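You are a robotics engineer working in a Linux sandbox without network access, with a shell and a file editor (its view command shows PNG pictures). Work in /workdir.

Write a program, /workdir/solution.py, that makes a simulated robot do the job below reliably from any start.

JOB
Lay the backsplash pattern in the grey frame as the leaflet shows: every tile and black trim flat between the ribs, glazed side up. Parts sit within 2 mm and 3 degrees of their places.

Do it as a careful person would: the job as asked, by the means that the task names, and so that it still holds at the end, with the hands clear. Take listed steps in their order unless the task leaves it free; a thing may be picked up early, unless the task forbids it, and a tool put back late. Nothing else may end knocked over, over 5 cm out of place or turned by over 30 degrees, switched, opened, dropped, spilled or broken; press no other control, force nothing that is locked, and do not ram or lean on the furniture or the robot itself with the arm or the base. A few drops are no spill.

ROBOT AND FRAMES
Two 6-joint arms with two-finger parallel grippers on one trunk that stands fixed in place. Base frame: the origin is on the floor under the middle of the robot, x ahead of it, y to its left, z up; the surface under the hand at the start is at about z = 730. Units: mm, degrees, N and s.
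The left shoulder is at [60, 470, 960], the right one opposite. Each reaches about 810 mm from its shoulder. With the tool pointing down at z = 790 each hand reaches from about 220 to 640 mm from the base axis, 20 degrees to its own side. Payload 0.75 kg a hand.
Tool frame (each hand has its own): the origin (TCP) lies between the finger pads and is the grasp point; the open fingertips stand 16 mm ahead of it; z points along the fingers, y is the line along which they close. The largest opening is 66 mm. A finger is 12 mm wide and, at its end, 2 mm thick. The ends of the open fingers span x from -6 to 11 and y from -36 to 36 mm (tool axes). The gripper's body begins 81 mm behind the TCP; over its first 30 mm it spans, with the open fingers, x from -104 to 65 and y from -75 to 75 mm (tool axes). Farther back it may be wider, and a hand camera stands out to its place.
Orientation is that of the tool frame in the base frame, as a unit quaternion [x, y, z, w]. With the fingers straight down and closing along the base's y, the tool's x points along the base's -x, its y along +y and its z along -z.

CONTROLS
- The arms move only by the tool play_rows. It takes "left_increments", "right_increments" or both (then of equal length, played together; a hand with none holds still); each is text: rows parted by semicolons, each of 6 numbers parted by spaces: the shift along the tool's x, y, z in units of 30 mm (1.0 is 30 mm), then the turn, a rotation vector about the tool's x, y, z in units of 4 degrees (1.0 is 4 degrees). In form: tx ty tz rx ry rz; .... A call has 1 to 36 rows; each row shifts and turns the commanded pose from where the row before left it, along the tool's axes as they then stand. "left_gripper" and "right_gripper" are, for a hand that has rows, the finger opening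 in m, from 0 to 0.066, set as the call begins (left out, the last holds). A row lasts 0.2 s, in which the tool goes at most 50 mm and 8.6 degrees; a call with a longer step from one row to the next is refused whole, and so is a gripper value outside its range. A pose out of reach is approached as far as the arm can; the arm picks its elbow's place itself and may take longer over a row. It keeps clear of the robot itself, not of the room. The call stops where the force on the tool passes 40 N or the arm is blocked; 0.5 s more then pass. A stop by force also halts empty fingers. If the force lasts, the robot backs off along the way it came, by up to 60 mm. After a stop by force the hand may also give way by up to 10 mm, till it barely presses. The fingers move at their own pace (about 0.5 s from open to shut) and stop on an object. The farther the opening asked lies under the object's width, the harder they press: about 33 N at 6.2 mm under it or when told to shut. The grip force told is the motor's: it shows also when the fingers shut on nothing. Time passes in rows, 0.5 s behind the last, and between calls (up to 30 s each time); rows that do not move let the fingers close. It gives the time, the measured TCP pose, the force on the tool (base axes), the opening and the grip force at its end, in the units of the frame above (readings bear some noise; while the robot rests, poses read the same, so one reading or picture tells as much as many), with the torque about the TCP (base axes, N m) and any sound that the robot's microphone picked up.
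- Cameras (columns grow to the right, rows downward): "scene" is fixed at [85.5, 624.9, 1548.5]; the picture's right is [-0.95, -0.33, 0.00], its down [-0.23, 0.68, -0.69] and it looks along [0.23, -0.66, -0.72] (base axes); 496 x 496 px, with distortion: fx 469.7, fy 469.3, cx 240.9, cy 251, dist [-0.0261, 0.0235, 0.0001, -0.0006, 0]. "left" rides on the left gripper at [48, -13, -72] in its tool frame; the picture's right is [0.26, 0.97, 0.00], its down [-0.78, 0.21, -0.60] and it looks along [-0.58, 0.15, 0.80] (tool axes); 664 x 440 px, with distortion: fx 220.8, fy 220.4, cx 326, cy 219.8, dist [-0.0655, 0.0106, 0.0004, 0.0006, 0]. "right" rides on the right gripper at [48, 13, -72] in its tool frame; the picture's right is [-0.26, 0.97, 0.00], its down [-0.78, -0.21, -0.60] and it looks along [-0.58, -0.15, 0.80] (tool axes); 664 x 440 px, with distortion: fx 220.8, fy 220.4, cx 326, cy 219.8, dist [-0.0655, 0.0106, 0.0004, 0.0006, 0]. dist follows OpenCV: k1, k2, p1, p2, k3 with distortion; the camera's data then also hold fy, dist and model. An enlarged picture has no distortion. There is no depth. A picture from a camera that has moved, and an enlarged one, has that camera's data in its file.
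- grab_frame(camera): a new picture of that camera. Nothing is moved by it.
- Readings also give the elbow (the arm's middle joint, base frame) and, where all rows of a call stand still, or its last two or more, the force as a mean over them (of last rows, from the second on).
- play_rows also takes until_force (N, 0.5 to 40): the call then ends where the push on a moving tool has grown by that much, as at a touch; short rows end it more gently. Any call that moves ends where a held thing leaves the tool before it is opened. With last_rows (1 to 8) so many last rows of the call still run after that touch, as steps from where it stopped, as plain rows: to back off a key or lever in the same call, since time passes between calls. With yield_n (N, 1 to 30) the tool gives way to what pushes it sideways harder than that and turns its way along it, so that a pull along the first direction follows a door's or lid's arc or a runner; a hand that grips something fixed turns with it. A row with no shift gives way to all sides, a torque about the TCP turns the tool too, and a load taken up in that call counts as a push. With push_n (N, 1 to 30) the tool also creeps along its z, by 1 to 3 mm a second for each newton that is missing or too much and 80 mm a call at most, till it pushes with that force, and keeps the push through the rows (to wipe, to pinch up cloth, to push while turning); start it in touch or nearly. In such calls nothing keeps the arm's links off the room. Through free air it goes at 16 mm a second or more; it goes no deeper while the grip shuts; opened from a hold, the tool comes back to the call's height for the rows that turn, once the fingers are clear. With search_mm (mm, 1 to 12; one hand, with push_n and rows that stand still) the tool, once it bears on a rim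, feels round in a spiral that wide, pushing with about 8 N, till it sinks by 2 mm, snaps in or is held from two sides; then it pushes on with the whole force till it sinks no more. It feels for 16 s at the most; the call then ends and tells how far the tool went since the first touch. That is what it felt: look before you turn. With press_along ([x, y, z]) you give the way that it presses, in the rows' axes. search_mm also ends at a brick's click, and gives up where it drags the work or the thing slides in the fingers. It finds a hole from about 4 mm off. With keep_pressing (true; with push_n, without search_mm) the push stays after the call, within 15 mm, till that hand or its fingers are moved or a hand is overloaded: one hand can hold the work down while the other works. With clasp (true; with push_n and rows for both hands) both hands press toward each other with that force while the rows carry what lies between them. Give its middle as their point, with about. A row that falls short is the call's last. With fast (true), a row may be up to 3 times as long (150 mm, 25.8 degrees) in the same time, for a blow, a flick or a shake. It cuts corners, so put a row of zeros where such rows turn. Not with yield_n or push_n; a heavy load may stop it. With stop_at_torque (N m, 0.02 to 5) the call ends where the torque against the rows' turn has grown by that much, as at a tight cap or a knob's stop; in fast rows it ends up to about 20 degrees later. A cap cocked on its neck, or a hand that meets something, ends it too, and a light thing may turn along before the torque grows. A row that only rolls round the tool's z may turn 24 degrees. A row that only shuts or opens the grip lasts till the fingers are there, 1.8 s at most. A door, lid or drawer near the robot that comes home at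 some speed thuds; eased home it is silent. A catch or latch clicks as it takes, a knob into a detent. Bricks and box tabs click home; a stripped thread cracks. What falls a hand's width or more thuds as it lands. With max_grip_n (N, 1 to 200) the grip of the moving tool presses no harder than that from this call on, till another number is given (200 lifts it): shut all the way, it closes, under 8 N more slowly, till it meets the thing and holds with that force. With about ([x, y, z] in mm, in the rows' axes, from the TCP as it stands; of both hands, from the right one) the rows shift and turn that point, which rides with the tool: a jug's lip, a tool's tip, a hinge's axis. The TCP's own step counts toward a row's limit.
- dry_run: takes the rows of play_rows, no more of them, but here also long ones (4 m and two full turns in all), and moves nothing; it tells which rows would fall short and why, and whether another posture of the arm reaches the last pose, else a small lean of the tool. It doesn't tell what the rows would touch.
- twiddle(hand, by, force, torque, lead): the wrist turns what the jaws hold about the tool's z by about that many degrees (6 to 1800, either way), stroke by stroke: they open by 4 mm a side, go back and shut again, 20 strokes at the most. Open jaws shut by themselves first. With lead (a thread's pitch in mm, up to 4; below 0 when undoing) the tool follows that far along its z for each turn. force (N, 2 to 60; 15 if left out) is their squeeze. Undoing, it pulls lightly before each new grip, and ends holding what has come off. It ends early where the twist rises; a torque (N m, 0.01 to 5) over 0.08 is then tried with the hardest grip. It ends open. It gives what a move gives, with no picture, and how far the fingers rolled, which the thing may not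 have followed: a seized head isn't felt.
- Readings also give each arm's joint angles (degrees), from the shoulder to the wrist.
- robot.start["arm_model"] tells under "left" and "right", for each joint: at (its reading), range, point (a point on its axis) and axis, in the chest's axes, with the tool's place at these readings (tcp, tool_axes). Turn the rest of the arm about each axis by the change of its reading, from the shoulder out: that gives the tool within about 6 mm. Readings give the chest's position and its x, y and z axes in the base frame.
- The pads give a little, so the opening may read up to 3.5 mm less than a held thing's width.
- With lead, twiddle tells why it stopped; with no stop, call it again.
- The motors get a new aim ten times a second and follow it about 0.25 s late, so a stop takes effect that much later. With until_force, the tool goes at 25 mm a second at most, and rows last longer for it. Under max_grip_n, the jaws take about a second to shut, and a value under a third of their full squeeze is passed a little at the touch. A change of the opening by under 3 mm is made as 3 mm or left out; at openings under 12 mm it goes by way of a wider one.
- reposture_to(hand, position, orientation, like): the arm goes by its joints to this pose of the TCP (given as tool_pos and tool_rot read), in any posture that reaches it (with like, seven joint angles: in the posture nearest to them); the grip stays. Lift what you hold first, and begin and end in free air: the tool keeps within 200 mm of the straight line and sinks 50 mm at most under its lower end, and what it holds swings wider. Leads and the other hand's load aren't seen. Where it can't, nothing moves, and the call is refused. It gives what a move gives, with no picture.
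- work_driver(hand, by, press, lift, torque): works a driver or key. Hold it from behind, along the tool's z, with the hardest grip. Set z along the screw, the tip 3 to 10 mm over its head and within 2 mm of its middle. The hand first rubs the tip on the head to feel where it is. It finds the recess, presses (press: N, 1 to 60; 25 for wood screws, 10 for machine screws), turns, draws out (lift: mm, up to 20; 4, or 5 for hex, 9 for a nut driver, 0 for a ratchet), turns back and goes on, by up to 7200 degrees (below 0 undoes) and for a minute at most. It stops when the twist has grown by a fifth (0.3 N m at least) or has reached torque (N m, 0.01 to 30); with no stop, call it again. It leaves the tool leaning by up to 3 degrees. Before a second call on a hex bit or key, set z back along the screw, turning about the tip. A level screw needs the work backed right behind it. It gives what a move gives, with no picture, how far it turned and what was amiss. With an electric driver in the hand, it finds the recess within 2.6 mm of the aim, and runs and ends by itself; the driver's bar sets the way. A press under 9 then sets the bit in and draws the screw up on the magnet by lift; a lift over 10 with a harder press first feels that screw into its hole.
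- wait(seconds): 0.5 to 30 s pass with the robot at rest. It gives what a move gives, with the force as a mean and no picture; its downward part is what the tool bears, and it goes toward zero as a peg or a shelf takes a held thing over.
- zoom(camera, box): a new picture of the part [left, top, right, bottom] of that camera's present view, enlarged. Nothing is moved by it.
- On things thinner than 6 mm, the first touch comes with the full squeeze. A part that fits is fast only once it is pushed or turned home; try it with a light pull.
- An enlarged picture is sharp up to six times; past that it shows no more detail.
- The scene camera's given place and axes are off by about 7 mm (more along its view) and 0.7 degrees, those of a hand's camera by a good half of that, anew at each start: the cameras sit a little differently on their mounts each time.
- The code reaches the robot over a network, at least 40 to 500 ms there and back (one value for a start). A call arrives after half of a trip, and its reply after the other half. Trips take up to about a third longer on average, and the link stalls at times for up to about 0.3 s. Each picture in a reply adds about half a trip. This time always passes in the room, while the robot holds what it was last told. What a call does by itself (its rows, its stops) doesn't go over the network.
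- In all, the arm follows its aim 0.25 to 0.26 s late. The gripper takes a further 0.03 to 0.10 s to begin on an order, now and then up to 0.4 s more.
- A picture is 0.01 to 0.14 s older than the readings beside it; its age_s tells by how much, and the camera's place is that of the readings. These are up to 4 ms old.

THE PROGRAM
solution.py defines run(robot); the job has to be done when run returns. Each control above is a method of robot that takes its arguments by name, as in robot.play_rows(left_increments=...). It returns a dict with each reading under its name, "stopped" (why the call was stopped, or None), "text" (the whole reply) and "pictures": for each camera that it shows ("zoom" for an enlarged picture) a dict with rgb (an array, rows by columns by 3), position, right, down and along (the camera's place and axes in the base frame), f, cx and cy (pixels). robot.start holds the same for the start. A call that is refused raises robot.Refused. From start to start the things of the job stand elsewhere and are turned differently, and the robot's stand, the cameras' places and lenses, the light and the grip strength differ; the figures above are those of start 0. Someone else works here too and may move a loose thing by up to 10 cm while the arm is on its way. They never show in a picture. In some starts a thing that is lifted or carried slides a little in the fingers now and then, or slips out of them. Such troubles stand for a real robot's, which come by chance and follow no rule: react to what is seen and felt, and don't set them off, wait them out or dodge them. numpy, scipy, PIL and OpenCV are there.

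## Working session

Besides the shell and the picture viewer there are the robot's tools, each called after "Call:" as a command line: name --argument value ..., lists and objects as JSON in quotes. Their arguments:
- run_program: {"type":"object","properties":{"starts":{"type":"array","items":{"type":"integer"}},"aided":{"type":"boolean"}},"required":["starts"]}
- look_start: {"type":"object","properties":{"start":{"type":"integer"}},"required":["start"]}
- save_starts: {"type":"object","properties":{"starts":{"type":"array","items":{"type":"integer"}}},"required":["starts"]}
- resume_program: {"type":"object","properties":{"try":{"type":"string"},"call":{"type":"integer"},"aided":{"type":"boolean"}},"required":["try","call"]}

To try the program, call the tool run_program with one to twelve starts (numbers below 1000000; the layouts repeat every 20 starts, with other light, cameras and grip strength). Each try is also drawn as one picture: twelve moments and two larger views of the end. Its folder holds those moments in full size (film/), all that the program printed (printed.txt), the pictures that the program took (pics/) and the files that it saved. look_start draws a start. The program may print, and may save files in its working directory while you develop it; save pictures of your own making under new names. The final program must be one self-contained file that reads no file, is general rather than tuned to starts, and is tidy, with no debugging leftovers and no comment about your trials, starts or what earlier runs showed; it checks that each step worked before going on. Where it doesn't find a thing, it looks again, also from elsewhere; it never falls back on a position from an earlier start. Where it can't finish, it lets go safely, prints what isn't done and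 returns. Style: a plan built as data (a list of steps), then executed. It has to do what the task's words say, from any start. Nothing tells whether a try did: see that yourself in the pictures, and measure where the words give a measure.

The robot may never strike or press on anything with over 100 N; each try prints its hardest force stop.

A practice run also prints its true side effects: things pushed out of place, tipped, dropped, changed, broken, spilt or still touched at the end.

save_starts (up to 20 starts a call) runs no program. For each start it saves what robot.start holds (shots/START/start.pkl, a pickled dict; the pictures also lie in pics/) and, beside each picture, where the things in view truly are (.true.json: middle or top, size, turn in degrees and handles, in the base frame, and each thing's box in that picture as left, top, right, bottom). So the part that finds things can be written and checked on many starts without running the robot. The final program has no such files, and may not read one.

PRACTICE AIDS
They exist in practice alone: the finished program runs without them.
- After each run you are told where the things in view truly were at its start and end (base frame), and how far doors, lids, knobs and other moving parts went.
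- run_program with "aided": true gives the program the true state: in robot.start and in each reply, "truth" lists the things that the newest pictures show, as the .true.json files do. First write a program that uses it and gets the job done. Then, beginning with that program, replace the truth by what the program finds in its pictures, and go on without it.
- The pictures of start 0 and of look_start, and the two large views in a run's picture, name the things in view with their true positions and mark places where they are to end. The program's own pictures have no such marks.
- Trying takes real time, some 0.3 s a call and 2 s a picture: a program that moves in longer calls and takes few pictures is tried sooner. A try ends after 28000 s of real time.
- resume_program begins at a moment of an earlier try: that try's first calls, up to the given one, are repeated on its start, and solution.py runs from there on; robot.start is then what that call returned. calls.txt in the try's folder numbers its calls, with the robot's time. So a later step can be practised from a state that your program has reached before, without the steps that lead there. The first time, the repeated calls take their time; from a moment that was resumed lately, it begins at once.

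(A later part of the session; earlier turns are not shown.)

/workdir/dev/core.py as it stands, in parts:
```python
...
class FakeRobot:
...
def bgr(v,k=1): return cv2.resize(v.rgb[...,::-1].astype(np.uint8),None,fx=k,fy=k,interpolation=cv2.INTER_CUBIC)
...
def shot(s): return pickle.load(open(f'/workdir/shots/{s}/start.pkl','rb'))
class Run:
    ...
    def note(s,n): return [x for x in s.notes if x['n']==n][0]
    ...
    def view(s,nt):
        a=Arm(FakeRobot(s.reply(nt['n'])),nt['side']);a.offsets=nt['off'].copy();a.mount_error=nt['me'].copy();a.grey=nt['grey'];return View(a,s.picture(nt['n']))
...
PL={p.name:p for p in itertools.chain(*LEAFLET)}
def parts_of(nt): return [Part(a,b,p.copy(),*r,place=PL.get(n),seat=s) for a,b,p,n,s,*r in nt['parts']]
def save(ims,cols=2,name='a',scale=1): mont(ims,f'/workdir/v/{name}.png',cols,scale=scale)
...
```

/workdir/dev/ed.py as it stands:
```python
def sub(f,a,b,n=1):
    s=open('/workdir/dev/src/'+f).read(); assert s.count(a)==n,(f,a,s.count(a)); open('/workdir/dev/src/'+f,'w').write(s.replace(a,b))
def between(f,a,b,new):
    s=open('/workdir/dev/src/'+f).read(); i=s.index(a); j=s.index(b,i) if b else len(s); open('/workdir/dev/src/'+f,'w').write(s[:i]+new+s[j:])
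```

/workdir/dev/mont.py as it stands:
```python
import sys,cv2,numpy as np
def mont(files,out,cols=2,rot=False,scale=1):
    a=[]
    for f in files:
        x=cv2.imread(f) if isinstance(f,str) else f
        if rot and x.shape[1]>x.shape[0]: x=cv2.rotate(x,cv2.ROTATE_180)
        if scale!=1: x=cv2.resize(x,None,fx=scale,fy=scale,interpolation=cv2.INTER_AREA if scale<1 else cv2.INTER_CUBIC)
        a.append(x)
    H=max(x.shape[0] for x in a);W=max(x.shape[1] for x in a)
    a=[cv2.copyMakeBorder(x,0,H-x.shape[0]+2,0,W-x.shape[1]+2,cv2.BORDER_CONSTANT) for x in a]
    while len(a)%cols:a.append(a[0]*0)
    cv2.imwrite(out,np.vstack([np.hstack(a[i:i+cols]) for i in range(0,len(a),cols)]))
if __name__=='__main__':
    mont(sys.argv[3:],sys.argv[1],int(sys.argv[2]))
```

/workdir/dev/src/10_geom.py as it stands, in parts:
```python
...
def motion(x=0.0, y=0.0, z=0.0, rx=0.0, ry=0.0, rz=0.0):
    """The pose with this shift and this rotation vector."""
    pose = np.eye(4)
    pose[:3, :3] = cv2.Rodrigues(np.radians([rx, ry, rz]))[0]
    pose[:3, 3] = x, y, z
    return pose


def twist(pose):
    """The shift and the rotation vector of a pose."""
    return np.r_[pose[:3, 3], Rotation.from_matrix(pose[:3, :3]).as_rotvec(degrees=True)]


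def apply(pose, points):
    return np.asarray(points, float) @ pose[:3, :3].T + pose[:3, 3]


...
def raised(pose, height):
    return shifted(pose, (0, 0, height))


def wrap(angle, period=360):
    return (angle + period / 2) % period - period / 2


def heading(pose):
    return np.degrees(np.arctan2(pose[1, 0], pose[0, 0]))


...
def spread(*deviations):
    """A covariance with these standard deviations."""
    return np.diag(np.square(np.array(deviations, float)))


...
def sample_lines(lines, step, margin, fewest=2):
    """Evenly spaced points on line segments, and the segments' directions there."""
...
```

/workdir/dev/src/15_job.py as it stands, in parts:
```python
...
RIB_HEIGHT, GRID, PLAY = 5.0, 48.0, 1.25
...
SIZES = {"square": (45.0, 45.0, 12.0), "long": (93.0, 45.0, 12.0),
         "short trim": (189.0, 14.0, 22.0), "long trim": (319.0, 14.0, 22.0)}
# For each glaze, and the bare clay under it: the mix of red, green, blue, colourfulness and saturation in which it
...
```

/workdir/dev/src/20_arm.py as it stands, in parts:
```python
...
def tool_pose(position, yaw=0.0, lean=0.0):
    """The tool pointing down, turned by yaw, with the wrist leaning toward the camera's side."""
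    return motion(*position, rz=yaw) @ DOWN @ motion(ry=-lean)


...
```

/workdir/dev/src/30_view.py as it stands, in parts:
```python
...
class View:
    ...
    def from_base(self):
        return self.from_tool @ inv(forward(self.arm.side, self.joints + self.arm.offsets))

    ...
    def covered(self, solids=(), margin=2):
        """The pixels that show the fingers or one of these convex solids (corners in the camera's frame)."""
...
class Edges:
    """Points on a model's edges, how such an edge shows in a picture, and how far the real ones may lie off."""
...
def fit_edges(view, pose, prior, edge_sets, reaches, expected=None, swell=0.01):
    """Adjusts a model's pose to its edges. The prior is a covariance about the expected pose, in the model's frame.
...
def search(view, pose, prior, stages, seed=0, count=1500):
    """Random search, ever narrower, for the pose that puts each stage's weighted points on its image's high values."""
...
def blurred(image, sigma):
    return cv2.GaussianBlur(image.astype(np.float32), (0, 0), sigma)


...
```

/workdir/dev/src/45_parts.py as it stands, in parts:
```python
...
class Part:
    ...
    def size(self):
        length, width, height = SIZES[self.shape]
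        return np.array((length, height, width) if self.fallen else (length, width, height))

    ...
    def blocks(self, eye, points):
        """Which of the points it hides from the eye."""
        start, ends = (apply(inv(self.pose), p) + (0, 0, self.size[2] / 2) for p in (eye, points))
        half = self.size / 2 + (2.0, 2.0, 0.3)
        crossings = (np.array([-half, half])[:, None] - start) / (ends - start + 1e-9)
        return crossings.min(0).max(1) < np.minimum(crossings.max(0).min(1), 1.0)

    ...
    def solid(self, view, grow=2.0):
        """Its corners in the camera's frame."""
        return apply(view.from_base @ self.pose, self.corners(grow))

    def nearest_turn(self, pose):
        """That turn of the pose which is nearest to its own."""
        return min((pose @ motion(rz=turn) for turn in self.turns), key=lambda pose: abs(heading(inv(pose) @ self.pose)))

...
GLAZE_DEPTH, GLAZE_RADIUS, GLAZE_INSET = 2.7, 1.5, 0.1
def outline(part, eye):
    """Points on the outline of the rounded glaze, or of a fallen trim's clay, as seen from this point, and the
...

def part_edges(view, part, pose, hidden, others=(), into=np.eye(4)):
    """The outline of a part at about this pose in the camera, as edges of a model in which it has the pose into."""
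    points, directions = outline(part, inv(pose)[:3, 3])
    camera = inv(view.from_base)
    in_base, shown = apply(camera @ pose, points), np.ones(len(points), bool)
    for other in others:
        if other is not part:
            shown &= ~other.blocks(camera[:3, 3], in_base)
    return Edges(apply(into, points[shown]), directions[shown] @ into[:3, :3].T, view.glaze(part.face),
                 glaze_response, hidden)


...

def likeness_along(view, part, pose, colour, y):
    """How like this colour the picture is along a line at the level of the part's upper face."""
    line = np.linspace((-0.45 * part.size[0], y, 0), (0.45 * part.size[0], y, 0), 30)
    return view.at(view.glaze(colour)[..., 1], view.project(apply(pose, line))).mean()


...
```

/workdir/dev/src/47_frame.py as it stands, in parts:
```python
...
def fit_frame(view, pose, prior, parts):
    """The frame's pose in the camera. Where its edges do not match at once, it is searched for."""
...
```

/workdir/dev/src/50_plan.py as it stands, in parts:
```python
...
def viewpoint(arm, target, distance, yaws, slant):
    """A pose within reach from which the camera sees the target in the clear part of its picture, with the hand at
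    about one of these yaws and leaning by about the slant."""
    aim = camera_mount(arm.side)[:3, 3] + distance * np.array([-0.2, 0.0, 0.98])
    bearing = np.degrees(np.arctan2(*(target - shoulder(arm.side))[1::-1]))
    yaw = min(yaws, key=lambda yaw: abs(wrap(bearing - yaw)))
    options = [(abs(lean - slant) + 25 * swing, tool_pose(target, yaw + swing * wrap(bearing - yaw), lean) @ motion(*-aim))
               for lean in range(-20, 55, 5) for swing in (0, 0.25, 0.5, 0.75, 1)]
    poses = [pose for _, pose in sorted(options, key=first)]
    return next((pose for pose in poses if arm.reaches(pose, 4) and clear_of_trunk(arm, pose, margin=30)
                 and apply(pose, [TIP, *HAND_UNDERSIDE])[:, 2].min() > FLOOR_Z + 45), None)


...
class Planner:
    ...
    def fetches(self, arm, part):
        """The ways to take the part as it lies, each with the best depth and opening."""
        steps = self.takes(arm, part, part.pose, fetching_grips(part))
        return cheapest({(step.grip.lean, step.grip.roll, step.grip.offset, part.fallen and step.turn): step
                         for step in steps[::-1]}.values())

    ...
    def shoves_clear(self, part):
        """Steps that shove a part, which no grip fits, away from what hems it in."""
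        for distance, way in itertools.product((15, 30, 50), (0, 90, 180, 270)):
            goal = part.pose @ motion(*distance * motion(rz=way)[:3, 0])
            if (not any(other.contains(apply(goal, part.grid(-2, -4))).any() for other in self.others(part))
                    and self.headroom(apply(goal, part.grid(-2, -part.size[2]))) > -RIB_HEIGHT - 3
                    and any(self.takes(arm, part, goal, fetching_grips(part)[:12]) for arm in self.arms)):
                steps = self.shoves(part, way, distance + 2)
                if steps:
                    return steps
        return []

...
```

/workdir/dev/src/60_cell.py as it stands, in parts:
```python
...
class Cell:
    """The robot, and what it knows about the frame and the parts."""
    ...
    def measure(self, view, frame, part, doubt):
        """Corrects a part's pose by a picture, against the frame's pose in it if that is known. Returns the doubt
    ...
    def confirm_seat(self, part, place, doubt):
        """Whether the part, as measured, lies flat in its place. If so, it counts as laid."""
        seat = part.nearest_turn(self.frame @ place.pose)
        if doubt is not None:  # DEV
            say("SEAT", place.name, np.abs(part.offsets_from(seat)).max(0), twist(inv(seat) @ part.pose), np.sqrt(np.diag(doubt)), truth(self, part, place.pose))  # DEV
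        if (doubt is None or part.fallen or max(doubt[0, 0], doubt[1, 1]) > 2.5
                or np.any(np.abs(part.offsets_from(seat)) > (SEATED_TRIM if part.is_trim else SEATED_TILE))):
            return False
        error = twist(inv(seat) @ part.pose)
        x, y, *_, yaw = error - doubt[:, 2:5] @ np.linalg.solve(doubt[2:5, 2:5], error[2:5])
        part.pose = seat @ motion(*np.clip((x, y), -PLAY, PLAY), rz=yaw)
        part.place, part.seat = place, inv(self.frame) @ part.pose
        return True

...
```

Call:
resume_program --try "017_start3" --call 482 --aided true

```text
start 3: the program ran to its end; ended at 1262 s after 305 calls; force stops 0; side effects: none; picture: runs/021_start3/film.png
truly, at the start (base frame, mm): setting frame middle [405.0, 40.0, 750.0], turned -90.0 degrees; long tile middle [355.0, 279.0, 748.0], turned 3.0 degrees; long tile middle [355.0, 445.0, 748.0], turned -2.0 degrees; long tile middle [473.0, 362.0, 748.0], turned 0.0 degrees; long tile middle [237.0, 279.0, 748.0], turned 2.0 degrees; square tile middle [407.0, -271.0, 748.0], turned -122.0 degrees; long tile middle [355.0, 362.0, 748.0], turned 3.0 degrees; long tile middle [473.0, 279.0, 748.0], turned -2.0 degrees; long tile middle [237.0, 362.0, 748.0], turned 0.0 degrees; long tile middle [473.0, 445.0, 748.0], turned 2.0 degrees; square tile middle [315.0, -365.0, 748.0], turned -93.0 degrees; square tile middle [235.0, -285.0, 748.0], turned -87.0 degrees; square tile middle [395.0, -365.0, 748.0], turned -92.0 degrees; square tile middle [475.0, -285.0, 748.0], turned -90.0 degrees; square tile middle [235.0, -365.0, 748.0], turned -88.0 degrees; square tile middle [475.0, -365.0, 748.0], turned -93.0 degrees
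truly, at the end (base frame, mm): setting frame middle [405.0, 40.0, 750.0], turned -90.0 degrees; long tile middle [429.0, 136.0, 760.0], turned -90.0 degrees; long tile middle [405.0, -80.0, 760.0], turned 0.0 degrees; long tile middle [357.0, 160.0, 760.0], turned 0.0 degrees; long tile middle [333.0, 88.0, 760.0], turned -90.0 degrees; square tile middle [381.0, 112.0, 760.0], turned -90.0 degrees; long tile middle [429.0, -8.0, 760.0], turned -90.0 degrees; long tile middle [405.0, 64.0, 760.0], turned 0.0 degrees; long tile middle [357.0, 16.0, 760.0], turned -180.0 degrees; long tile middle [333.0, -56.0, 760.0], turned -90.0 degrees; square tile middle [381.0, -32.0, 760.0], turned 0.0 degrees; square tile middle [477.0, 16.0, 760.0], turned 180.0 degrees; square tile middle [477.0, -32.0, 760.0], turned -90.0 degrees; square tile middle [477.0, 159.0, 760.0], turned 90.0 degrees; square tile middle [477.0, -81.0, 760.0], turned 0.0 degrees; square tile middle [477.0, 112.0, 760.0], turned 0.0 degrees
E [  0. -48.   0.] yaw 0 tilt 0 frame [405.0, 40.0] -90.0
   frame right 214 215 moved [ 0.25  0.71  0.46  0.   -0.04 -0.13]
   locate square [(np.float32(3.0), 63, 63, 0)] [ 0.37 -0.07  0.55 -0.17 -0.26 -0.01]
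   SEAT blue square tile at row 1, column 6 [0.29 0.52 0.72] [ 0.23 -0.46  0.55 -0.17 -0.26  0.15] [0.44 0.49 0.87 2.96 2.45 0.49] TRUE [ 0. -1.  0.] yaw 0 tilt 0 frame [405.0, 40.0] -90.0
   frame left 569 569 moved [ 0.02  0.02  0.31  0.02  0.08 -0.04]
   locate square [(np.float32(3.0), 61, 61, 0)] [-0.16  0.19  0.71 -0.48 -0.19 -0.12]
   SEAT blue square tile at row 1, column 4 [1.13 0.42 0.97] [-0.87  0.15  0.71 -0.48 -0.19 -0.67] [0.92 0.45 0.82 1.68 2.33 0.65] TRUE [0. 0. 0.] yaw 0 tilt 0 frame [405.0, 40.0] -90.0
   frame left 604 605 moved [-0.23  0.35 -0.06  0.02  0.07 -0.01]
   locate square [(np.float32(3.0), 84, 84, 0)] [-0.06  0.52  0.65  0.34 -0.69  0.09]
   SEAT yellow square tile at row 3, column 2 [0.18 0.34 1.06] [-0.14  0.3   0.66  0.33 -0.69 -0.1 ] [0.44 0.46 0.73 2.21 1.84 0.47] TRUE [0. 0. 0.] yaw 0 tilt 0 frame [405.0, 40.0] -90.0
   frame right 616 655 moved [-0.18 -0.36 -0.82  0.04 -0.03  0.04]
   locate square [(np.float32(3.0), 84, 84, 0)] [-0.24  0.21  0.24  0.1  -0.83  0.06]
   SEAT yellow square tile at row 3, column 5 [0.25 0.38 0.62] [-0.13  0.26  0.26  0.1  -0.83  0.31] [0.44 0.46 0.76 2.23 1.85 0.48] TRUE [0. 0. 0.] yaw 0 tilt 0 frame [405.0, 40.0] -90.0
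   frame left 956 976 moved [-0.43 -0.12 -0.32  0.09  0.11 -0.1 ]
   locate short trim [(np.float32(2.99), 110, 111, 0)] [ 0.   -0.33  0.11 -0.    0.21 -0.09]
   frame left 872 942 moved [-0.91  0.02 -0.3   0.16  0.13 -0.19]
   locate short trim [(np.float32(3.0), 102, 102, 0)] [-0.   -0.73 -1.58 -0.   -0.19  0.07]
   SEAT left trim [0.67 0.63 1.52] [ 0.64  0.2  -1.49 -0.    0.02  0.26] [3.05 0.73 0.48 0.17 0.24 0.26] 
   STEP left trim shove left 20/0/-19.0/12.0 call 773 17
   frame left 93 181 moved [ 0.56  0.82  0.31 -0.05  0.1   0.09]
   grasp miss [ 0.09  1.15 -1.23 -0.09 -0.02  0.11]
   shoved [13.67  6.71 -2.66] [-1.95 -0.44 -0.59 -1.62 -0.23  0.72]
   frame left 958 975 moved [ 0.14  0.62  0.45  0.05  0.07 -0.04]
   locate short trim [(np.float32(2.99), 112, 113, 0)] [ 0.   16.3  -0.23 -0.    0.53 -0.39]
   frame left 881 946 moved [ 0.05 -0.16  0.12  0.12  0.09 -0.11]
   locate short trim [(np.float32(3.0), 103, 103, 0)] [-0.   -0.13 -0.39 -0.   -0.58  0.21]
Could not check the pattern there is no such part within reach
calls 787 real s 553 robot s 1261.8
```

```bash
cd /workdir/dev; grep -v "^   frame\|^   part\|^   held" ../runs/021_start3/printed.txt | cut -c1-210 | sed 's/np.float[0-9]*//g' | grep -v "locate square\|locate long \[" | head -120
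```

```text
   STEP far trim lay left 0/0/0/6.5 call 482 (array([ 1, -1]), 12, -90, (63.800000000000004))
   locate long trim [((3.0), 238, 238, 0)] [ 2.98 -0.38 -3.41 -0.    0.   -0.2 ]
   grasp miss [ 0.93  0.39 -0.24 -0.12  0.01  0.04]
   gap above [63.01  3.25 10.73]
   gap landed [63.13  3.    2.23] [-0.01 -0.23  0.25] [-0.06 -0.39 -0.44  0.56 -0.13 -0.04]
   gap across [65.56  0.01 -1.23] [-65.11  -4.78   2.87  12.17   1.2    0.39] [-0.37 -2.7   0.2   0.15 -0.3  -0.02]
   locate long trim [((2.97), 232, 238, 0)] [-1.65 -0.73 -1.86  0.   -0.43  0.14]
   locate long trim [((3.0), 238, 238, 0)] [ 0.78  0.02 -0.12  0.01  0.4   0.16]
   SEAT far trim [64.26  1.6   4.13] [-64.19  -0.73   1.1    0.01   1.09   0.31] [0.7  0.53 0.36 0.17 0.15 0.19] 
   STEP far trim shove left 20/0/-171.5/12.0 call 514 68.44272763684012
   grasp miss [-0.02  0.08 -0.54  0.2   0.06  0.13]
   shoved [ 3.73  2.49 -2.16] [-0.51 -0.31 -0.94 -0.48 -0.09  0.01]
   locate long trim [((3.0), 238, 238, 0)] [ 0.54 -0.18 -2.25 -0.   -0.07 -0.02]
   locate long trim [((3.0), 238, 238, 0)] [ 0.14  0.05  0.23  0.01  0.04 -0.  ]
   SEAT far trim [0.65 0.23 2.11] [ 0.64 -0.17 -2.04  0.01 -0.03 -0.02] [0.7  0.52 0.35 0.17 0.15 0.19] 
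checkpoint 18 call 526
   STEP left trim put_down right 0/0/0/11.0 call 526 
   locate short trim [((3.0), 152, 152, 0)] [-0.95  0.57 -2.98  0.    0.   -0.12]
   grasp miss [-0.61  0.09  0.43  0.02 -0.22  0.09]
   STEP left trim lay left 0/0/0/6.5 call 549 (array([ 1, -1]), 12, 0, (18.0))
   grasp miss [-0.78 -1.08  0.85 -0.24  0.15 -0.02]
   gap above [17.5   3.4   9.53]
   gap landed [17.3   3.29  1.55] [-0.29 -0.08 -0.12] [-0.07 -0.32  0.25  0.3  -0.21 -0.28]
   gap across [15.2  -1.32 -0.03] [-14.5   -6.02   3.7   11.94   1.83   0.33] [-0.48 -0.48 -0.58 -0.02 -0.41 -0.36]
   locate short trim [((2.94), 143, 152, 0)] [ 4.57 -0.31 -1.01  0.    0.24  0.33]
   locate short trim [((2.98), 130, 133, 0)] [-0.34 -0.04 -0.2  -0.01 -0.35  0.14]
   SEAT left trim [13.36  1.07  3.83] [-13.26  -0.28   1.24   0.     1.57   0.48] [0.6  0.61 0.4  0.17 0.2  0.23] 
   STEP left trim shove left 20/0/-106.5/12.0 call 576 17.512086467653035
   grasp miss [-0.7   1.32 -0.07 -0.12 -0.03 -0.22]
   shoved [ 2.96 -2.29 -0.89] [ 0.3  -0.21 -0.88  0.68  0.29 -0.56]
   locate short trim [((2.97), 131, 135, 0)] [-6.4   0.76  0.29 -0.    0.22  0.21]
   locate short trim [((2.84), 110, 131, 0)] [-1.32 -0.72 -1.64 -0.   -0.27  0.1 ]
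   SEAT left trim [7.82 0.56 1.58] [-7.78  0.02 -1.51 -0.   -0.04  0.32] [0.75 0.71 0.47 0.17 0.22 0.24] 
   STEP left trim shove left 20/0/-106.5/12.0 call 586 12.026623073953715
   grasp miss [-1.5  -0.7  -0.64  0.23 -0.14  0.01]
   shoved [ 3.05 -2.09 -0.36] [ 0.24 -0.17 -0.93  0.42  0.54 -0.4 ]
   locate short trim [((2.99), 130, 131, 0)] [ 0.97  0.54 -0.35  0.    0.12  0.26]
   locate short trim [((2.98), 122, 125, 0)] [-1.09 -0.32 -0.92 -0.   -0.19  0.05]
   SEAT left trim [0.21 0.74 1.52] [-0.16  0.21 -1.41 -0.   -0.07  0.32] [0.66 0.7  0.46 0.17 0.22 0.23] 
checkpoint 19 call 596
   STEP right trim lay right 0/0/0/6.5 call 596 (array([1, 1]), 12, 0, (18.0))
   locate short trim [((3.0), 152, 152, 0)] [-1.02  0.26 -2.14  0.    0.   -0.07]
   grasp miss [ 0.39  0.37  0.47 -0.17 -0.08 -0.28]
   gap above [16.51  3.69  9.28]
   gap landed [16.91  4.08  0.57] [ 0.02 -0.08 -0.03] [ 0.22 -0.36 -0.21 -0.24 -0.05  0.1 ]
   gap across [16.26 -0.1  -1.55] [-15.59   4.78   2.17 -11.87   1.7   -0.05] [ 0.5  -0.06 -1.44  0.13  0.7   0.4 ]
   locate short trim [((2.94), 143, 152, 0)] [ 1.19  0.32 -1.38  0.    0.43  0.17]
   locate short trim [((2.98), 132, 135, 0)] [-0.36  0.07 -0.04  0.01 -0.48 -0.2 ]
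   SEAT right trim [16.51  0.4   3.74] [-16.47   0.36   1.04   0.01   1.63  -0.03] [0.61 0.61 0.4  0.17 0.2  0.23] 
   STEP right trim shove right 20/0/-106.5/12.0 call 621 20.718427126898575
   grasp miss [ 1.27 -0.2   0.62  0.06  0.16  0.03]
   shoved [ 3.01  2.03 -1.49] [-0.59 -0.31 -0.81  0.24  0.08 -0.33]
   locate short trim [((2.96), 130, 135, 0)] [-5.8  -0.51  0.51 -0.    0.35 -0.02]
   locate short trim [((2.83), 109, 131, 0)] [-1.6   0.87 -1.96  0.01 -0.34 -0.13]
   SEAT right trim [7.57 0.52 1.57] [-7.55  0.26 -1.56  0.01  0.01 -0.16] [0.75 0.72 0.47 0.17 0.23 0.24] 
   STEP right trim shove right 20/0/-106.5/12.0 call 631 11.795378425492743
   grasp miss [-0.26  0.1   0.73 -0.01 -0.01  0.08]
   shoved [ 3.05  2.77 -1.66] [-0.71 -0.36 -0.8   0.3   0.17 -0.49]
   locate short trim [((3.0), 130, 130, 0)] [ 1.61 -0.31 -0.12 -0.    0.26 -0.07]
   locate short trim [((2.98), 123, 126, 0)] [-1.07  0.57 -1.3   0.   -0.27 -0.1 ]
   SEAT right trim [0.48 0.49 1.54] [ 0.46  0.2  -1.52  0.   -0.01 -0.18] [0.68 0.71 0.46 0.17 0.22 0.24] 
checkpoint 20 call 641
   STEP near trim put_down right 0/10/0/6.5 call 641 
   locate long trim [((3.0), 238, 238, 0)] [ 3.74 -0.37 -3.18 -0.    0.01 -0.23]
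   grasp miss [ 0.11 -1.52  0.17  0.28 -0.16  0.23]
   STEP near trim lay left 0/0/0/6.5 call 660 (array([1, 1]), 12, -90, (18.0))
   grasp miss [ 1.37  0.78 -0.22  0.03  0.1   0.11]
   gap above [18.11  3.25  7.66]
   gap landed [17.56  2.76  0.77] [-0.31  0.13 -0.13] [-0.09 -0.93  0.92 -0.31 -0.95 -0.16]
   gap across [17.68 -0.82 -0.44] [-17.19   5.47   3.17 -11.82   1.23   0.1 ] [ 0.41 -0.43 -0.86 -0.03 -0.18  0.59]
   locate long trim [((3.0), 220, 221, 0)] [ 3.87 -0.99  0.69  0.   -0.58 -0.27]
   locate long trim [((2.99), 218, 220, 0)] [-0.11 -0.03  0.05 -0.   -0.06 -0.05]
   SEAT near trim [13.85  1.93  4.18] [-13.81  -1.04   3.32  -0.     0.31  -0.32] [1.67 0.43 0.4  0.17 0.63 0.31] 
   STEP near trim shove left 20/0/-171.5/12.0 call 685 18.060240626537706
   grasp miss [ 0.72  0.85 -0.51 -0.27 -0.06 -0.01]
   shoved [4.06 2.81 0.62] [-0.92 -0.52 -0.36 -0.66 -0.41  0.1 ]
   locate long trim [((2.99), 217, 219, 0)] [-0.87  0.18 -1.97  0.   -0.44 -0.25]
   locate long trim [((3.0), 220, 221, 0)] [-0.56  0.05 -0.06 -0.   -0.23 -0.11]
   SEAT near trim [1.49 1.23 3.91] [-1.44  0.23 -2.05  0.   -0.67 -0.36] [1.69 0.43 0.4  0.17 0.64 0.32] 
   STEP near trim shove right 20/0/-171.5/12.0 call 697 2.813996560422652
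   grasp miss [ 0.07 -0.82 -0.45 -0.09 -0.09  0.22]
   shoved [ 3.94 -2.83 -0.14] [ 0.63 -0.33 -0.99  0.12  0.29  0.07]
   locate long trim [((2.99), 217, 220, 0)] [-0.86  0.18 -2.07  0.   -0.02  0.07]
   locate long trim [((3.0), 219, 220, 0)] [ 0.13  0.16 -0.13  0.    0.09  0.03]
   SEAT near trim [0.75 0.61 2.42] [-0.74  0.33 -2.24  0.    0.06  0.1 ] [1.42 0.44 0.39 0.17 0.5  0.3 ] 
checkpoint 21 call 708
   SEAT green long tile at row 3, column 4 [0.38 0.43 1.28] [ 0.36  0.4   0.4  -0.32  0.93 -0.04] [0.44 0.44 0.56 1.78 0.88 0.25] TRUE [0. 0. 0.] yaw 0 tilt 0 frame [405.0, 40.0] -90.0
   SEAT white long tile at row 4, column 2 [0.47 0.2  1.49] [ 0.44 -0.09 -0.15  2.66  0.36  0.09] [0.53 0.42 0.54 1.18 1.18 0.3 ] TRUE [0. 0. 0.] yaw 0 tilt 0 frame [405.0, 40.0] -90.0
   SEAT green long tile at row 2, column 3 [0.45 0.58 1.42] [-0.35  0.4   0.45 -0.26  1.07  0.22] [0.48 0.44 0.75 1.7  1.41 0.28] TRUE [0. 0. 0.] yaw 0 tilt 0 frame [405.0, 40.0] -90.0
   SEAT white long tile at row 2, column 1 [0.31 0.21 0.6 ] [-0.3   0.18 -0.09 -0.38 -0.44  0.03] [0.62 0.42 0.5  1.47 1.66 0.26] TRUE [0. 0. 0.] yaw 0 tilt 0 frame [405.0, 40.0] -90.0
   SEAT green long tile at row 3, column 1 [0.39 0.44 1.62] [ 0.28  0.22  0.58 -0.11  1.22  0.26] [0.44 0.44 0.57 1.8  0.87 0.24] TRUE [0. 0. 0.] yaw 0 tilt 0 frame [405.0, 40.0] -90.0
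   SEAT green long tile at row 2, column 6 [0.07 0.3  0.39] [ 0.05  0.25  0.04  0.33  0.27 -0.05] [0.44 0.44 0.54 1.77 0.89 0.22] TRUE [0. 0. 0.] yaw 0 tilt 0 frame [405.0, 40.0] -90.0
   SEAT white long tile at row 4, column 5 [0.58 0.68 1.36] [ 0.56 -0.61 -0.67  1.51  0.13  0.07] [0.64 0.47 0.65 1.76 1.59 0.58] TRUE [0. 0. 0.] yaw 0 tilt 0 frame [405.0, 40.0] -90.0
   SEAT white long tile at row 2, column 4 [0.76 0.36 1.31] [ 0.68 -0.21  0.21  0.52  1.11  0.18] [0.66 0.42 0.57 1.3  1.87 0.35] TRUE [0. 0. 0.] yaw 0 tilt 0 frame [405.0, 40.0] -90.0
   locate long trim [((3.0), 230, 230, 0)] [-0.74  0.95 -2.03 -0.   -0.25 -0.08]
   locate long trim [((3.0), 223, 223, 0)] [ 0.56 -0.06  0.16  0.    0.2   0.07]
   SEAT far trim [0.34 0.24 2.02] [ 0.34 -0.21 -1.86  0.   -0.06 -0.01] [0.71 0.54 0.36 0.17 0.15 0.2 ] 
   locate long trim [((3.0), 221, 221, 0)] [-0.82  0.39 -1.78  0.   -0.31 -0.23]
   locate long trim [((3.0), 221, 221, 0)] [-0.39  0.06 -0.09  0.   -0.13 -0.07]
   SEAT near trim [1.86 0.86 3.09] [-1.83  0.22 -1.87  0.   -0.44 -0.23] [1.53 0.43 0.4  0.17 0.58 0.3 ] 
   STEP near trim shove right 20/0/-171.5/12.0 call 735 2.423885407215323
   grasp miss [ 0.13 -0.51  0.32  0.02  0.06 -0.21]
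   shoved [ 4.25 -1.57  0.08] [ 0.44 -0.15 -1.21  0.71  0.17 -0.27]
   locate long trim [((3.0), 221, 222, 0)] [-0.81  0.25 -1.96  0.    0.01  0.07]
   locate long trim [((2.99), 217, 219, 0)] [-0.09  0.1  -0.09  0.    0.   -0.  ]
   SEAT near trim [0.92 0.53 2.09] [-0.91  0.35 -2.07  0.    0.01  0.07] [1.41 0.44 0.39 0.17 0.5  0.3 ] 
   SEAT white square tile at row 1, column 2 [0.1  0.36 0.22] [-0.09  0.35 -0.11 -0.03  0.25 -0.02] [0.44 0.47 0.85 2.7  2.16 0.49] TRUE [0. 0. 0.] yaw 0 tilt 0 frame [405.0, 40.0] -90.0
   SEAT white square tile at row 1, column 5 [0.18 0.29 0.39] [ 0.08  0.19  0.16 -0.44  0.16 -0.26] [0.47 0.47 0.81 2.36 2.36 0.53] TRUE [0. 0. 0.] yaw 0 tilt 0 frame [405.0, 40.0] -90.0
   SEAT blue square tile at row 1, column 1 [0.38 0.32 0.93] [-0.12 -0.06  0.43  0.61  0.67 -0.65] [0.44 0.48 0.84 2.75 2.05 0.48] TRUE [0. 0. 0.] yaw -1 tilt 0 frame [405.0, 40.0] -90.0
   SEAT blue square tile at row 1, column 3 [0.06 0.1  0.67] [-0.01  0.05  0.62 -0.09 -0.02  0.11] [0.43 0.49 0.86 2.95 2.44 0.48] TRUE [  0. -48.   0.] yaw 0 tilt 0 frame [405.0, 40.0] -90.0
   SEAT blue square tile at row 1, column 6 [0.29 0.52 0.72] [ 0.23 -0.46  0.55 -0.17 -0.26  0.15] [0.44 0.49 0.87 2.96 2.45 0.49] TRUE [ 0. -1.  0.] yaw 0 tilt 0 frame [405.0, 40.0] -90.0
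   SEAT blue square tile at row 1, column 4 [1.13 0.42 0.97] [-0.87  0.15  0.71 -0.48 -0.19 -0.67] [0.92 0.45 0.82 1.68 2.33 0.65] TRUE [0. 0. 0.] yaw 0 tilt 0 frame [405.0, 40.0] -90.0
   SEAT yellow square tile at row 3, column 2 [0.18 0.34 1.06] [-0.14  0.3   0.66  0.33 -0.69 -0.1 ] [0.44 0.46 0.73 2.21 1.84 0.47] TRUE [0. 0. 0.] yaw 0 tilt 0 frame [405.0, 40.0] -90.0
   SEAT yellow square tile at row 3, column 5 [0.25 0.38 0.62] [-0.13  0.26  0.26  0.1  -0.83  0.31] [0.44 0.46 0.76 2.23 1.85 0.48] TRUE [0. 0. 0.] yaw 0 tilt 0 frame [405.0, 40.0] -90.0
   locate short trim [((2.99), 110, 111, 0)] [ 0.   -0.33  0.11 -0.    0.21 -0.09]
   locate short trim [((3.0), 102, 102, 0)] [-0.   -0.73 -1.58 -0.   -0.19  0.07]
   SEAT left trim [0.67 0.63 1.52] [ 0.64  0.2  -1.49 -0.    0.02  0.26] [3.05 0.73 0.48 0.17 0.24 0.26] 
   STEP left trim shove left 20/0/-19.0/12.0 call 773 17
   grasp miss [ 0.09  1.15 -1.23 -0.09 -0.02  0.11]
   shoved [13.67  6.71 -2.66] [-1.95 -0.44 -0.59 -1.62 -0.23  0.72]
```

View /workdir/runs/021_start3/film.png

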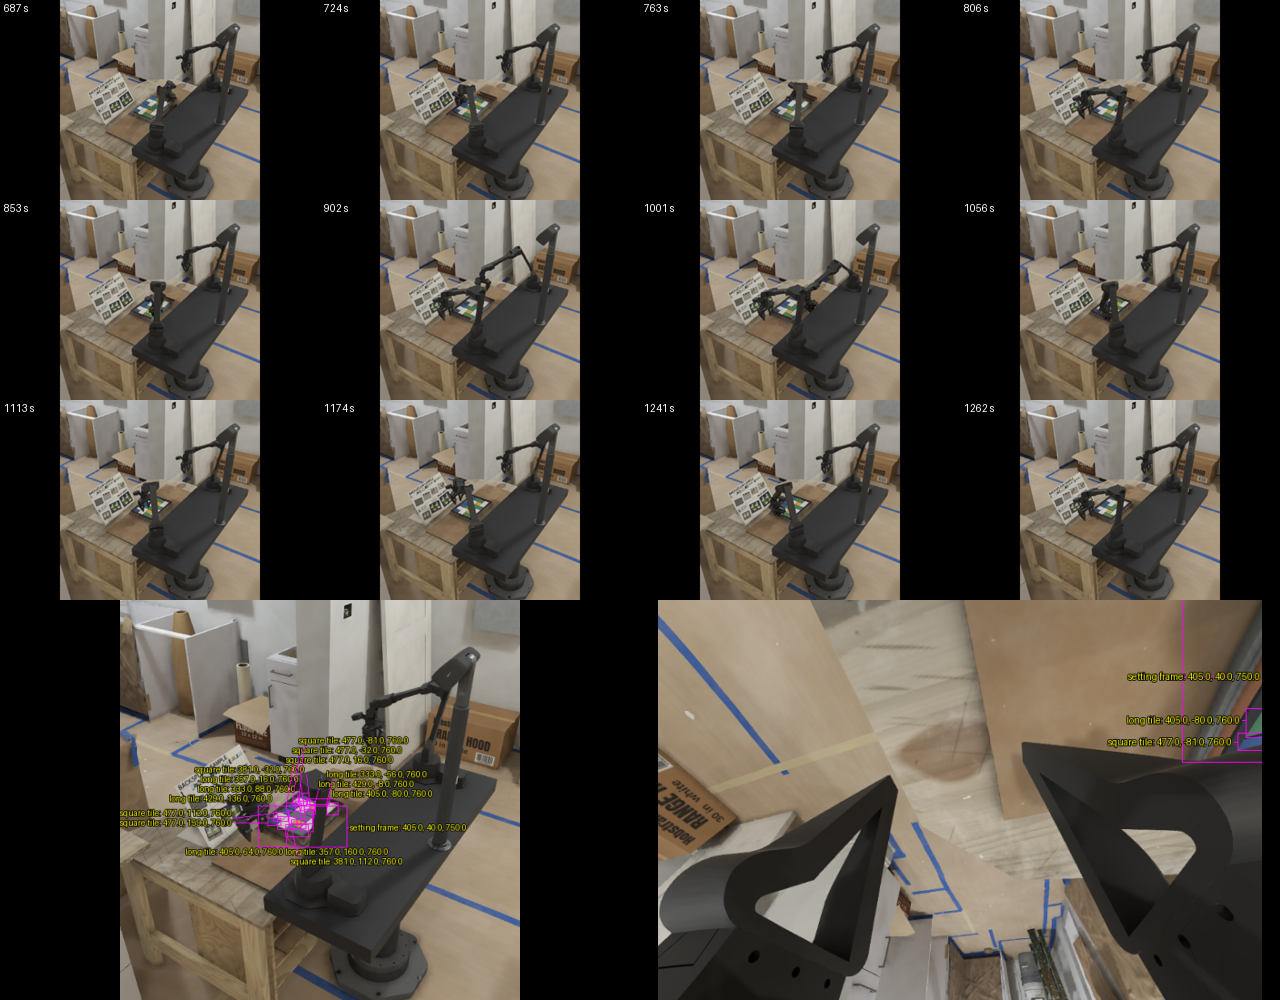

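```bash
cd /workdir/dev; python3 - <<'E'
from core import *
r=Run(21,3)
print([(n['n'],n['tag']) for n in r.notes if 570<n['n']<600])
ims=[]
for n in (574,576,584,586,594,596):
    nt=r.note(n);v=r.view(nt);ims.append(bgr(v,2)[60:700,200:1250])
save(ims,2,scale=0.75)
E
grep -h -i "trim" -A12 ../shots/*/pics/*.true.json | head -40; grep -l trim ../shots/*/pics/*.true.json ../runs/*/pics/*.true.json 2>/dev/null | head
```

```text
[(574, 'at'), (576, 'at'), (578, 'shove'), (584, 'at'), (586, 'at'), (588, 'shove'), (594, 'at'), (596, 'at'), (599, 'at')]
```

View /workdir/v/a.png

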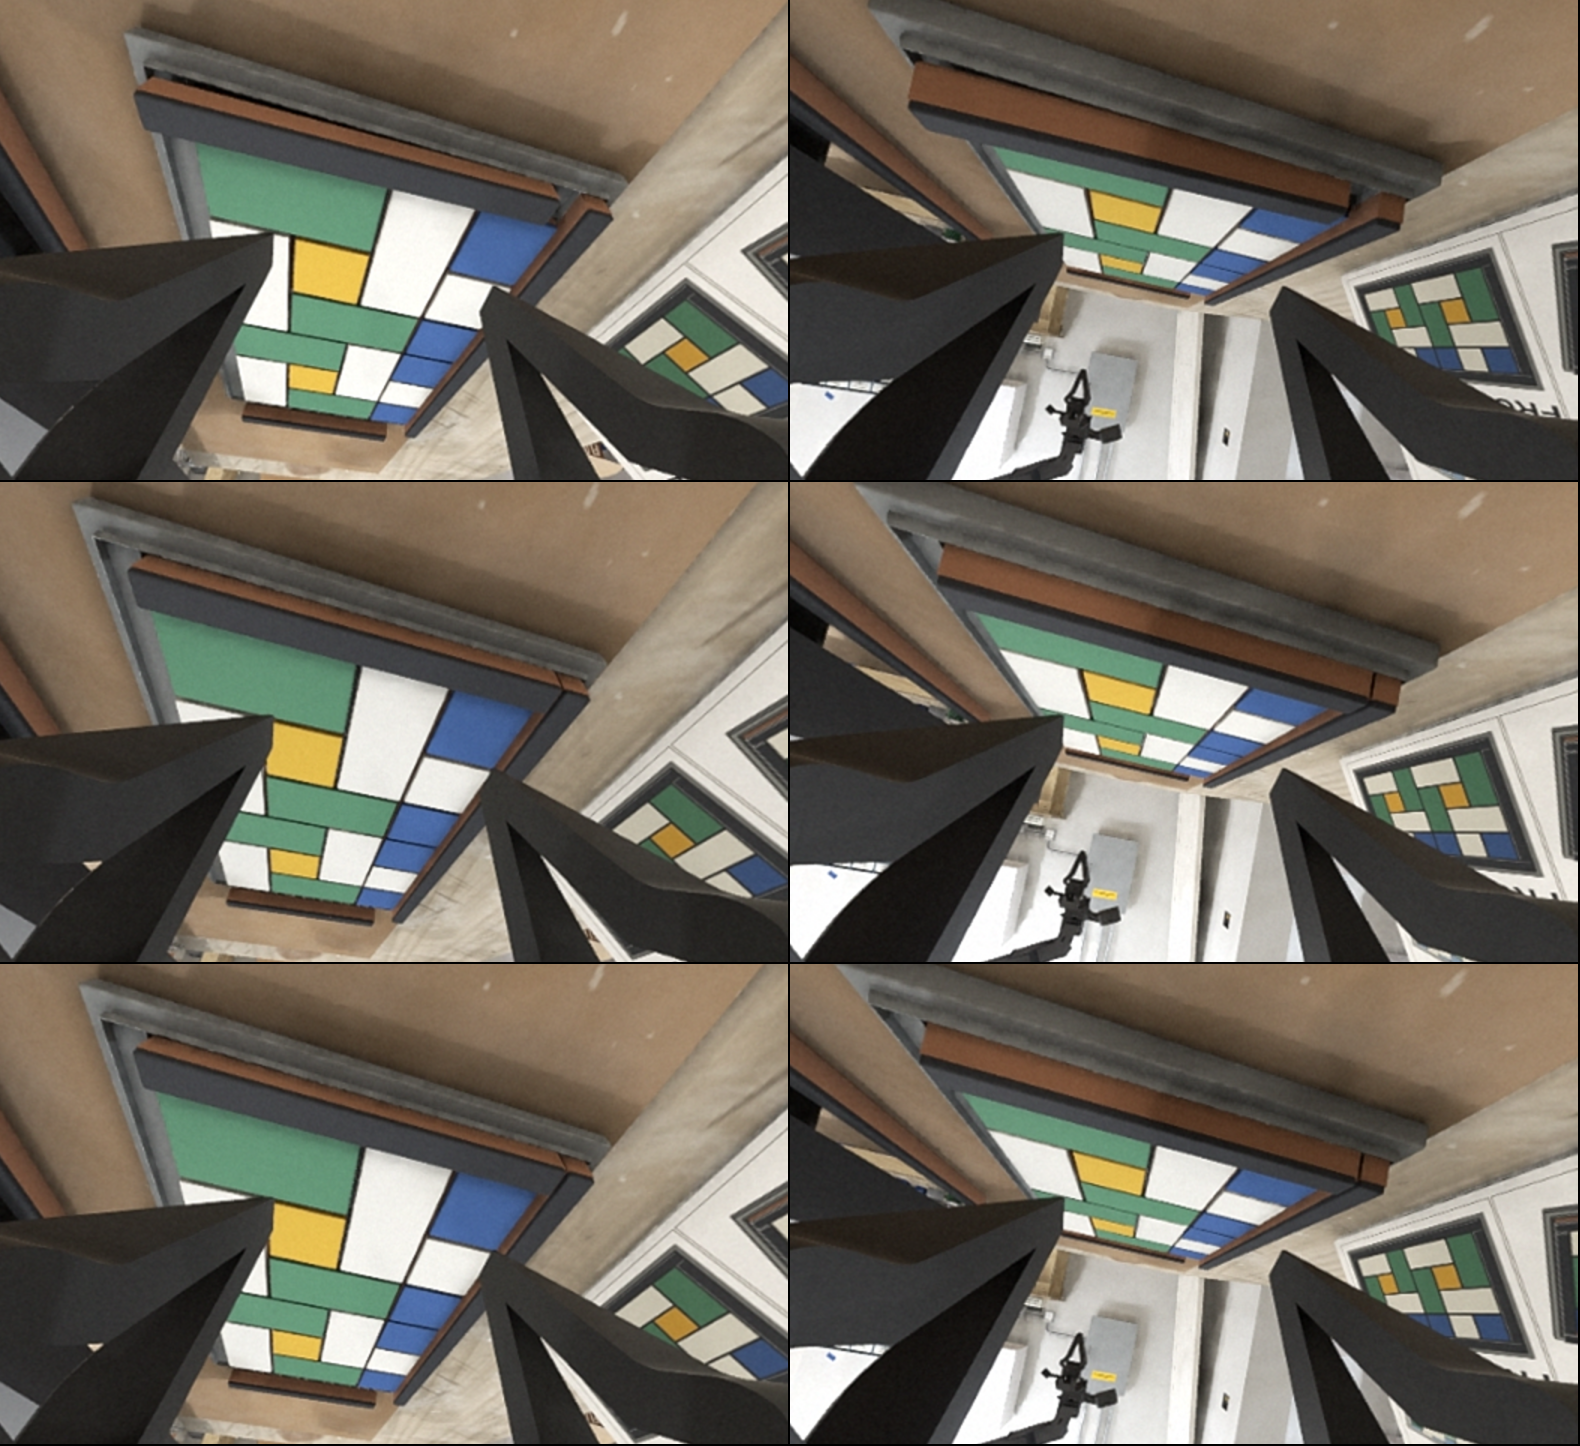

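```bash
cd /workdir/dev; python3 - <<'E'
from ed import *
sub('15_job.py','"short trim": (189.0, 14.0, 22.0), "long trim": (319.0, 14.0, 22.0)','"short trim": (189.0, 14.0, 20.0), "long trim": (319.0, 14.0, 20.0)')
between('45_parts.py','def part_edges(','def likeness_along(','''def clay_ends(part, eye):
    """Points on the upright edges at the ends of a trim's nearer side, and the edges' directions."""
    length, width, height = part.size
    side = int(np.sign(eye[1]))
    return sample_lines([[(end * length / 2, side * width / 2, z) for z in (-GLAZE_DEPTH, RIB_HEIGHT - height)][::end * side]
                         for end in (1, -1) if end * eye[0] < length / 2], 1.0, 2.0)


def part_edges(view, part, pose, hidden, others=(), into=np.eye(4), clay=False):
    """The outline of a part at about this pose in the camera, or the ends of its clay side, as edges of a model in
    which it has the pose into."""
    points, directions = (clay_ends if clay else outline)(part, inv(pose)[:3, 3])
    camera = inv(view.from_base)
    in_base, shown = apply(camera @ pose, points), np.ones(len(points), bool)
    for other in others:
        if other is not part:
            shown &= ~other.blocks(camera[:3, 3], in_base)
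    return Edges(apply(into, points[shown]), directions[shown] @ into[:3, :3].T,
                 view.glaze("clay" if clay else part.face), glaze_response, hidden)


def fit_part(view, part, pose, prior, others):
    """The part's pose in the camera, from a guess with this covariance. Against others of its colour it has no edge."""
    hidden = view.covered([other.solid(view, 0.0) for other in others if other.face == part.face], margin=1)
    hidden, eye = hidden | view.covered(), inv(pose)[:3, 3]
    points, directions = (values[::2] for values in outline(part, eye))
    outward = np.cross(directions, eye - points) * 2.5 / view.focal
    glaze = (view.glaze(part.face)[..., 1] - 0.5) * ~hidden
    rim = np.vstack([points - outward, points + outward]), np.repeat([1.0, -0.8], len(points))
    stages = [(width, [(blurred(glaze, blur), *rim)]) for width, blur in ((1, 5), (0.5, 3), (0.25, 2), (0.1, 1.5))]
    side_shows = part.face == "black" and abs(eye[1]) > 0.27 * eye[2] + part.size[1] / 2
    fits = []
    for start, first_reaches in ((pose, (5, 4)), (search(view, pose, prior, stages, count=400), (10, 6))):
        for reaches in (first_reaches, (4, 3, 2)):
            edges = [part_edges(view, part, start, hidden, others, clay=clay) for clay in (False, True)[:1 + side_shows]]
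            fit = fit_edges(view, start, prior, edges, reaches, pose, swell=0.7 if part.is_trim else 0.01)
            start = fit.pose
        fits.append(fit)
    return max(fits, key=lambda fit: fit.agreeing)


''')
sub('50_plan.py','''    yaw = min(yaws, key=lambda yaw: abs(wrap(bearing - yaw)))
    options = [(abs(lean - slant) + 25 * swing, tool_pose(target, yaw + swing * wrap(bearing - yaw), lean) @ motion(*-aim))
               for lean in range(-20, 55, 5) for swing in (0, 0.25, 0.5, 0.75, 1)]
''','''    options = [(abs(lean - slant) + abs(wrap(bearing - yaw)) * (0.1 + 0.5 * swing),
                tool_pose(target, yaw + swing * wrap(bearing - yaw), lean) @ motion(*-aim))
               for yaw in yaws for lean in range(-20, 55, 5) for swing in (0, 0.25, 0.5, 0.75, 1)]
''')
sub('60_cell.py','''        if (doubt is None or part.fallen or max(doubt[0, 0], doubt[1, 1]) > 2.5
''','''        if (doubt is None or part.fallen or doubt[1, 1] > 2.5 or doubt[0, 0] > 2.5 and not part.is_trim
''')
sub('50_plan.py','''        """Steps that shove a part, which no grip fits, away from what hems it in."""
''','''        """Steps that shove a part, which no grip fits, away from what hems it in."""
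        if any(self.fetches(arm, part) for arm in self.arms):
            return []
''')
E
cat > q53.py <<'E'
from core import *
import core
core.say=lambda *a:None
r=Run(int(sys.argv[1]),int(sys.argv[2]))
for ns,name in eval(sys.argv[3]):
    place=PL[name];doubt=spread(6,3,2.5,0.1,0.9,1.2)
    cell=Cell(FakeRobot(shot(0)))
    for k,n in enumerate(ns):
        nt=r.note(n);v=r.view(nt);ps=parts_of(nt)
        for p in ps:
            if p.is_trim: p.pose=raised(p.pose,-2*bool(p.place)); p.seat=None if p.seat is None else raised(p.seat,-2)
        F=nt['frame'];cell.calibration.frame_state=np.r_[F[:3,3],heading(F)];cell.parts=ps
        seat=F@place.pose
        p=min((p for p in ps if p.kind==place.kind),key=lambda p:norm((p.pose-seat)[:3,3]))
        p.pose=p.nearest_turn(seat) if k==0 else F@rel
        pose=v.from_base@F;fit=fit_frame(v,pose,spread(2,2,2,.5,.5,.5),ps)
        doubt=cell.measure(v,inv(v.from_base)@fit.pose,p,doubt);rel=inv(F)@p.pose
        print(name,n,twist(inv(p.nearest_turn(seat))@p.pose),np.sqrt(np.diag(doubt)))
E
python3 - <<'E'
from core import *
r=Run(21,3)
print([(n['n'],n['tag']) for n in r.notes if n['tag']=='at'])
E
```

```text
[(486, 'at'), (512, 'at'), (514, 'at'), (524, 'at'), (526, 'at'), (531, 'at'), (574, 'at'), (576, 'at'), (584, 'at'), (586, 'at'), (594, 'at'), (596, 'at'), (599, 'at'), (619, 'at'), (621, 'at'), (629, 'at'), (631, 'at'), (639, 'at'), (641, 'at'), (643, 'at'), (683, 'at'), (685, 'at'), (695, 'at'), (697, 'at'), (706, 'at'), (708, 'at'), (711, 'at'), (713, 'at'), (715, 'at'), (717, 'at'), (719, 'at'), (722, 'at'), (724, 'at'), (726, 'at'), (729, 'at'), (731, 'at'), (733, 'at'), (735, 'at'), (744, 'at'), (746, 'at'), (749, 'at'), (752, 'at'), (755, 'at'), (757, 'at'), (760, 'at'), (763, 'at'), (765, 'at'), (768, 'at'),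 (771, 'at'), (773, 'at'), (783, 'at'), (785, 'at')]
```

```bash
cd /workdir/dev; python3 q53.py 21 3 "[((526,524),'far trim'),((586,584),'left trim'),((596,594),'left trim'),((631,629),'right trim'),((641,639),'right trim'),((697,695),'near trim'),((708,706),'near trim'),((773,771),'left trim')]"
```

```text
far trim 526 [-0.48  0.24  0.01  0.01 -0.18 -0.37] [2.17 0.5  0.35 0.14 0.45 0.8 ]
far trim 524 [ 0.72 -0.24 -0.22 -0.    0.01  0.02] [0.63 0.42 0.38 0.17 0.19 0.14]
left trim 586 [-1.02  0.21  0.57  0.    0.17 -0.08] [1.75 2.45 1.39 0.14 0.53 0.92]
left trim 584 [ 0.02 -0.15  0.33 -0.01 -0.02  0.32] [0.62 0.49 0.61 0.17 0.25 0.19]
left trim 596 [ 0.93 -0.69  0.09 -0.    0.22 -0.2 ] [1.83 2.43 1.37 0.14 0.53 0.92]
left trim 594 [ 0.14 -0.04  0.44 -0.   -0.01  0.31] [0.59 0.49 0.6  0.17 0.24 0.19]
right trim 631 [ 2.04 -0.1   0.56  0.    0.4   0.56] [1.75 2.44 1.38 0.14 0.53 0.92]
right trim 629 [ 0.46  0.43  0.33 -0.    0.08 -0.17] [0.6  0.49 0.61 0.17 0.25 0.19]
right trim 641 [ 1.1   1.15 -0.1   0.01  0.43  0.52] [1.86 2.4  1.36 0.14 0.53 0.92]
right trim 639 [ 0.5   0.42  0.29  0.    0.1  -0.16] [0.61 0.5  0.61 0.17 0.25 0.19]
near trim 697 [-1.08  0.17 -0.19 -0.01 -0.53 -0.3 ] [1.85 0.44 0.44 0.14 0.69 0.35]
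near trim 695 [-1.58  0.14 -0.18 -0.02 -0.71 -0.37] [1.64 0.43 0.4  0.17 0.61 0.31]
near trim 708 [-1.03  0.33 -0.15 -0.   -0.05  0.  ] [1.88 0.44 0.42 0.14 0.66 0.4 ]
near trim 706 [-0.74  0.16  0.02 -0.02  0.03  0.08] [1.44 0.42 0.39 0.17 0.54 0.27]
left trim 773 [ 0.    0.11  0.44 -0.    0.23 -0.14] [6.01 2.51 1.43 0.14 0.55 0.94]
left trim 771 [ 0.    0.08  0.43 -0.    0.05  0.25] [6.03 0.5  0.62 0.17 0.27 0.22]
```

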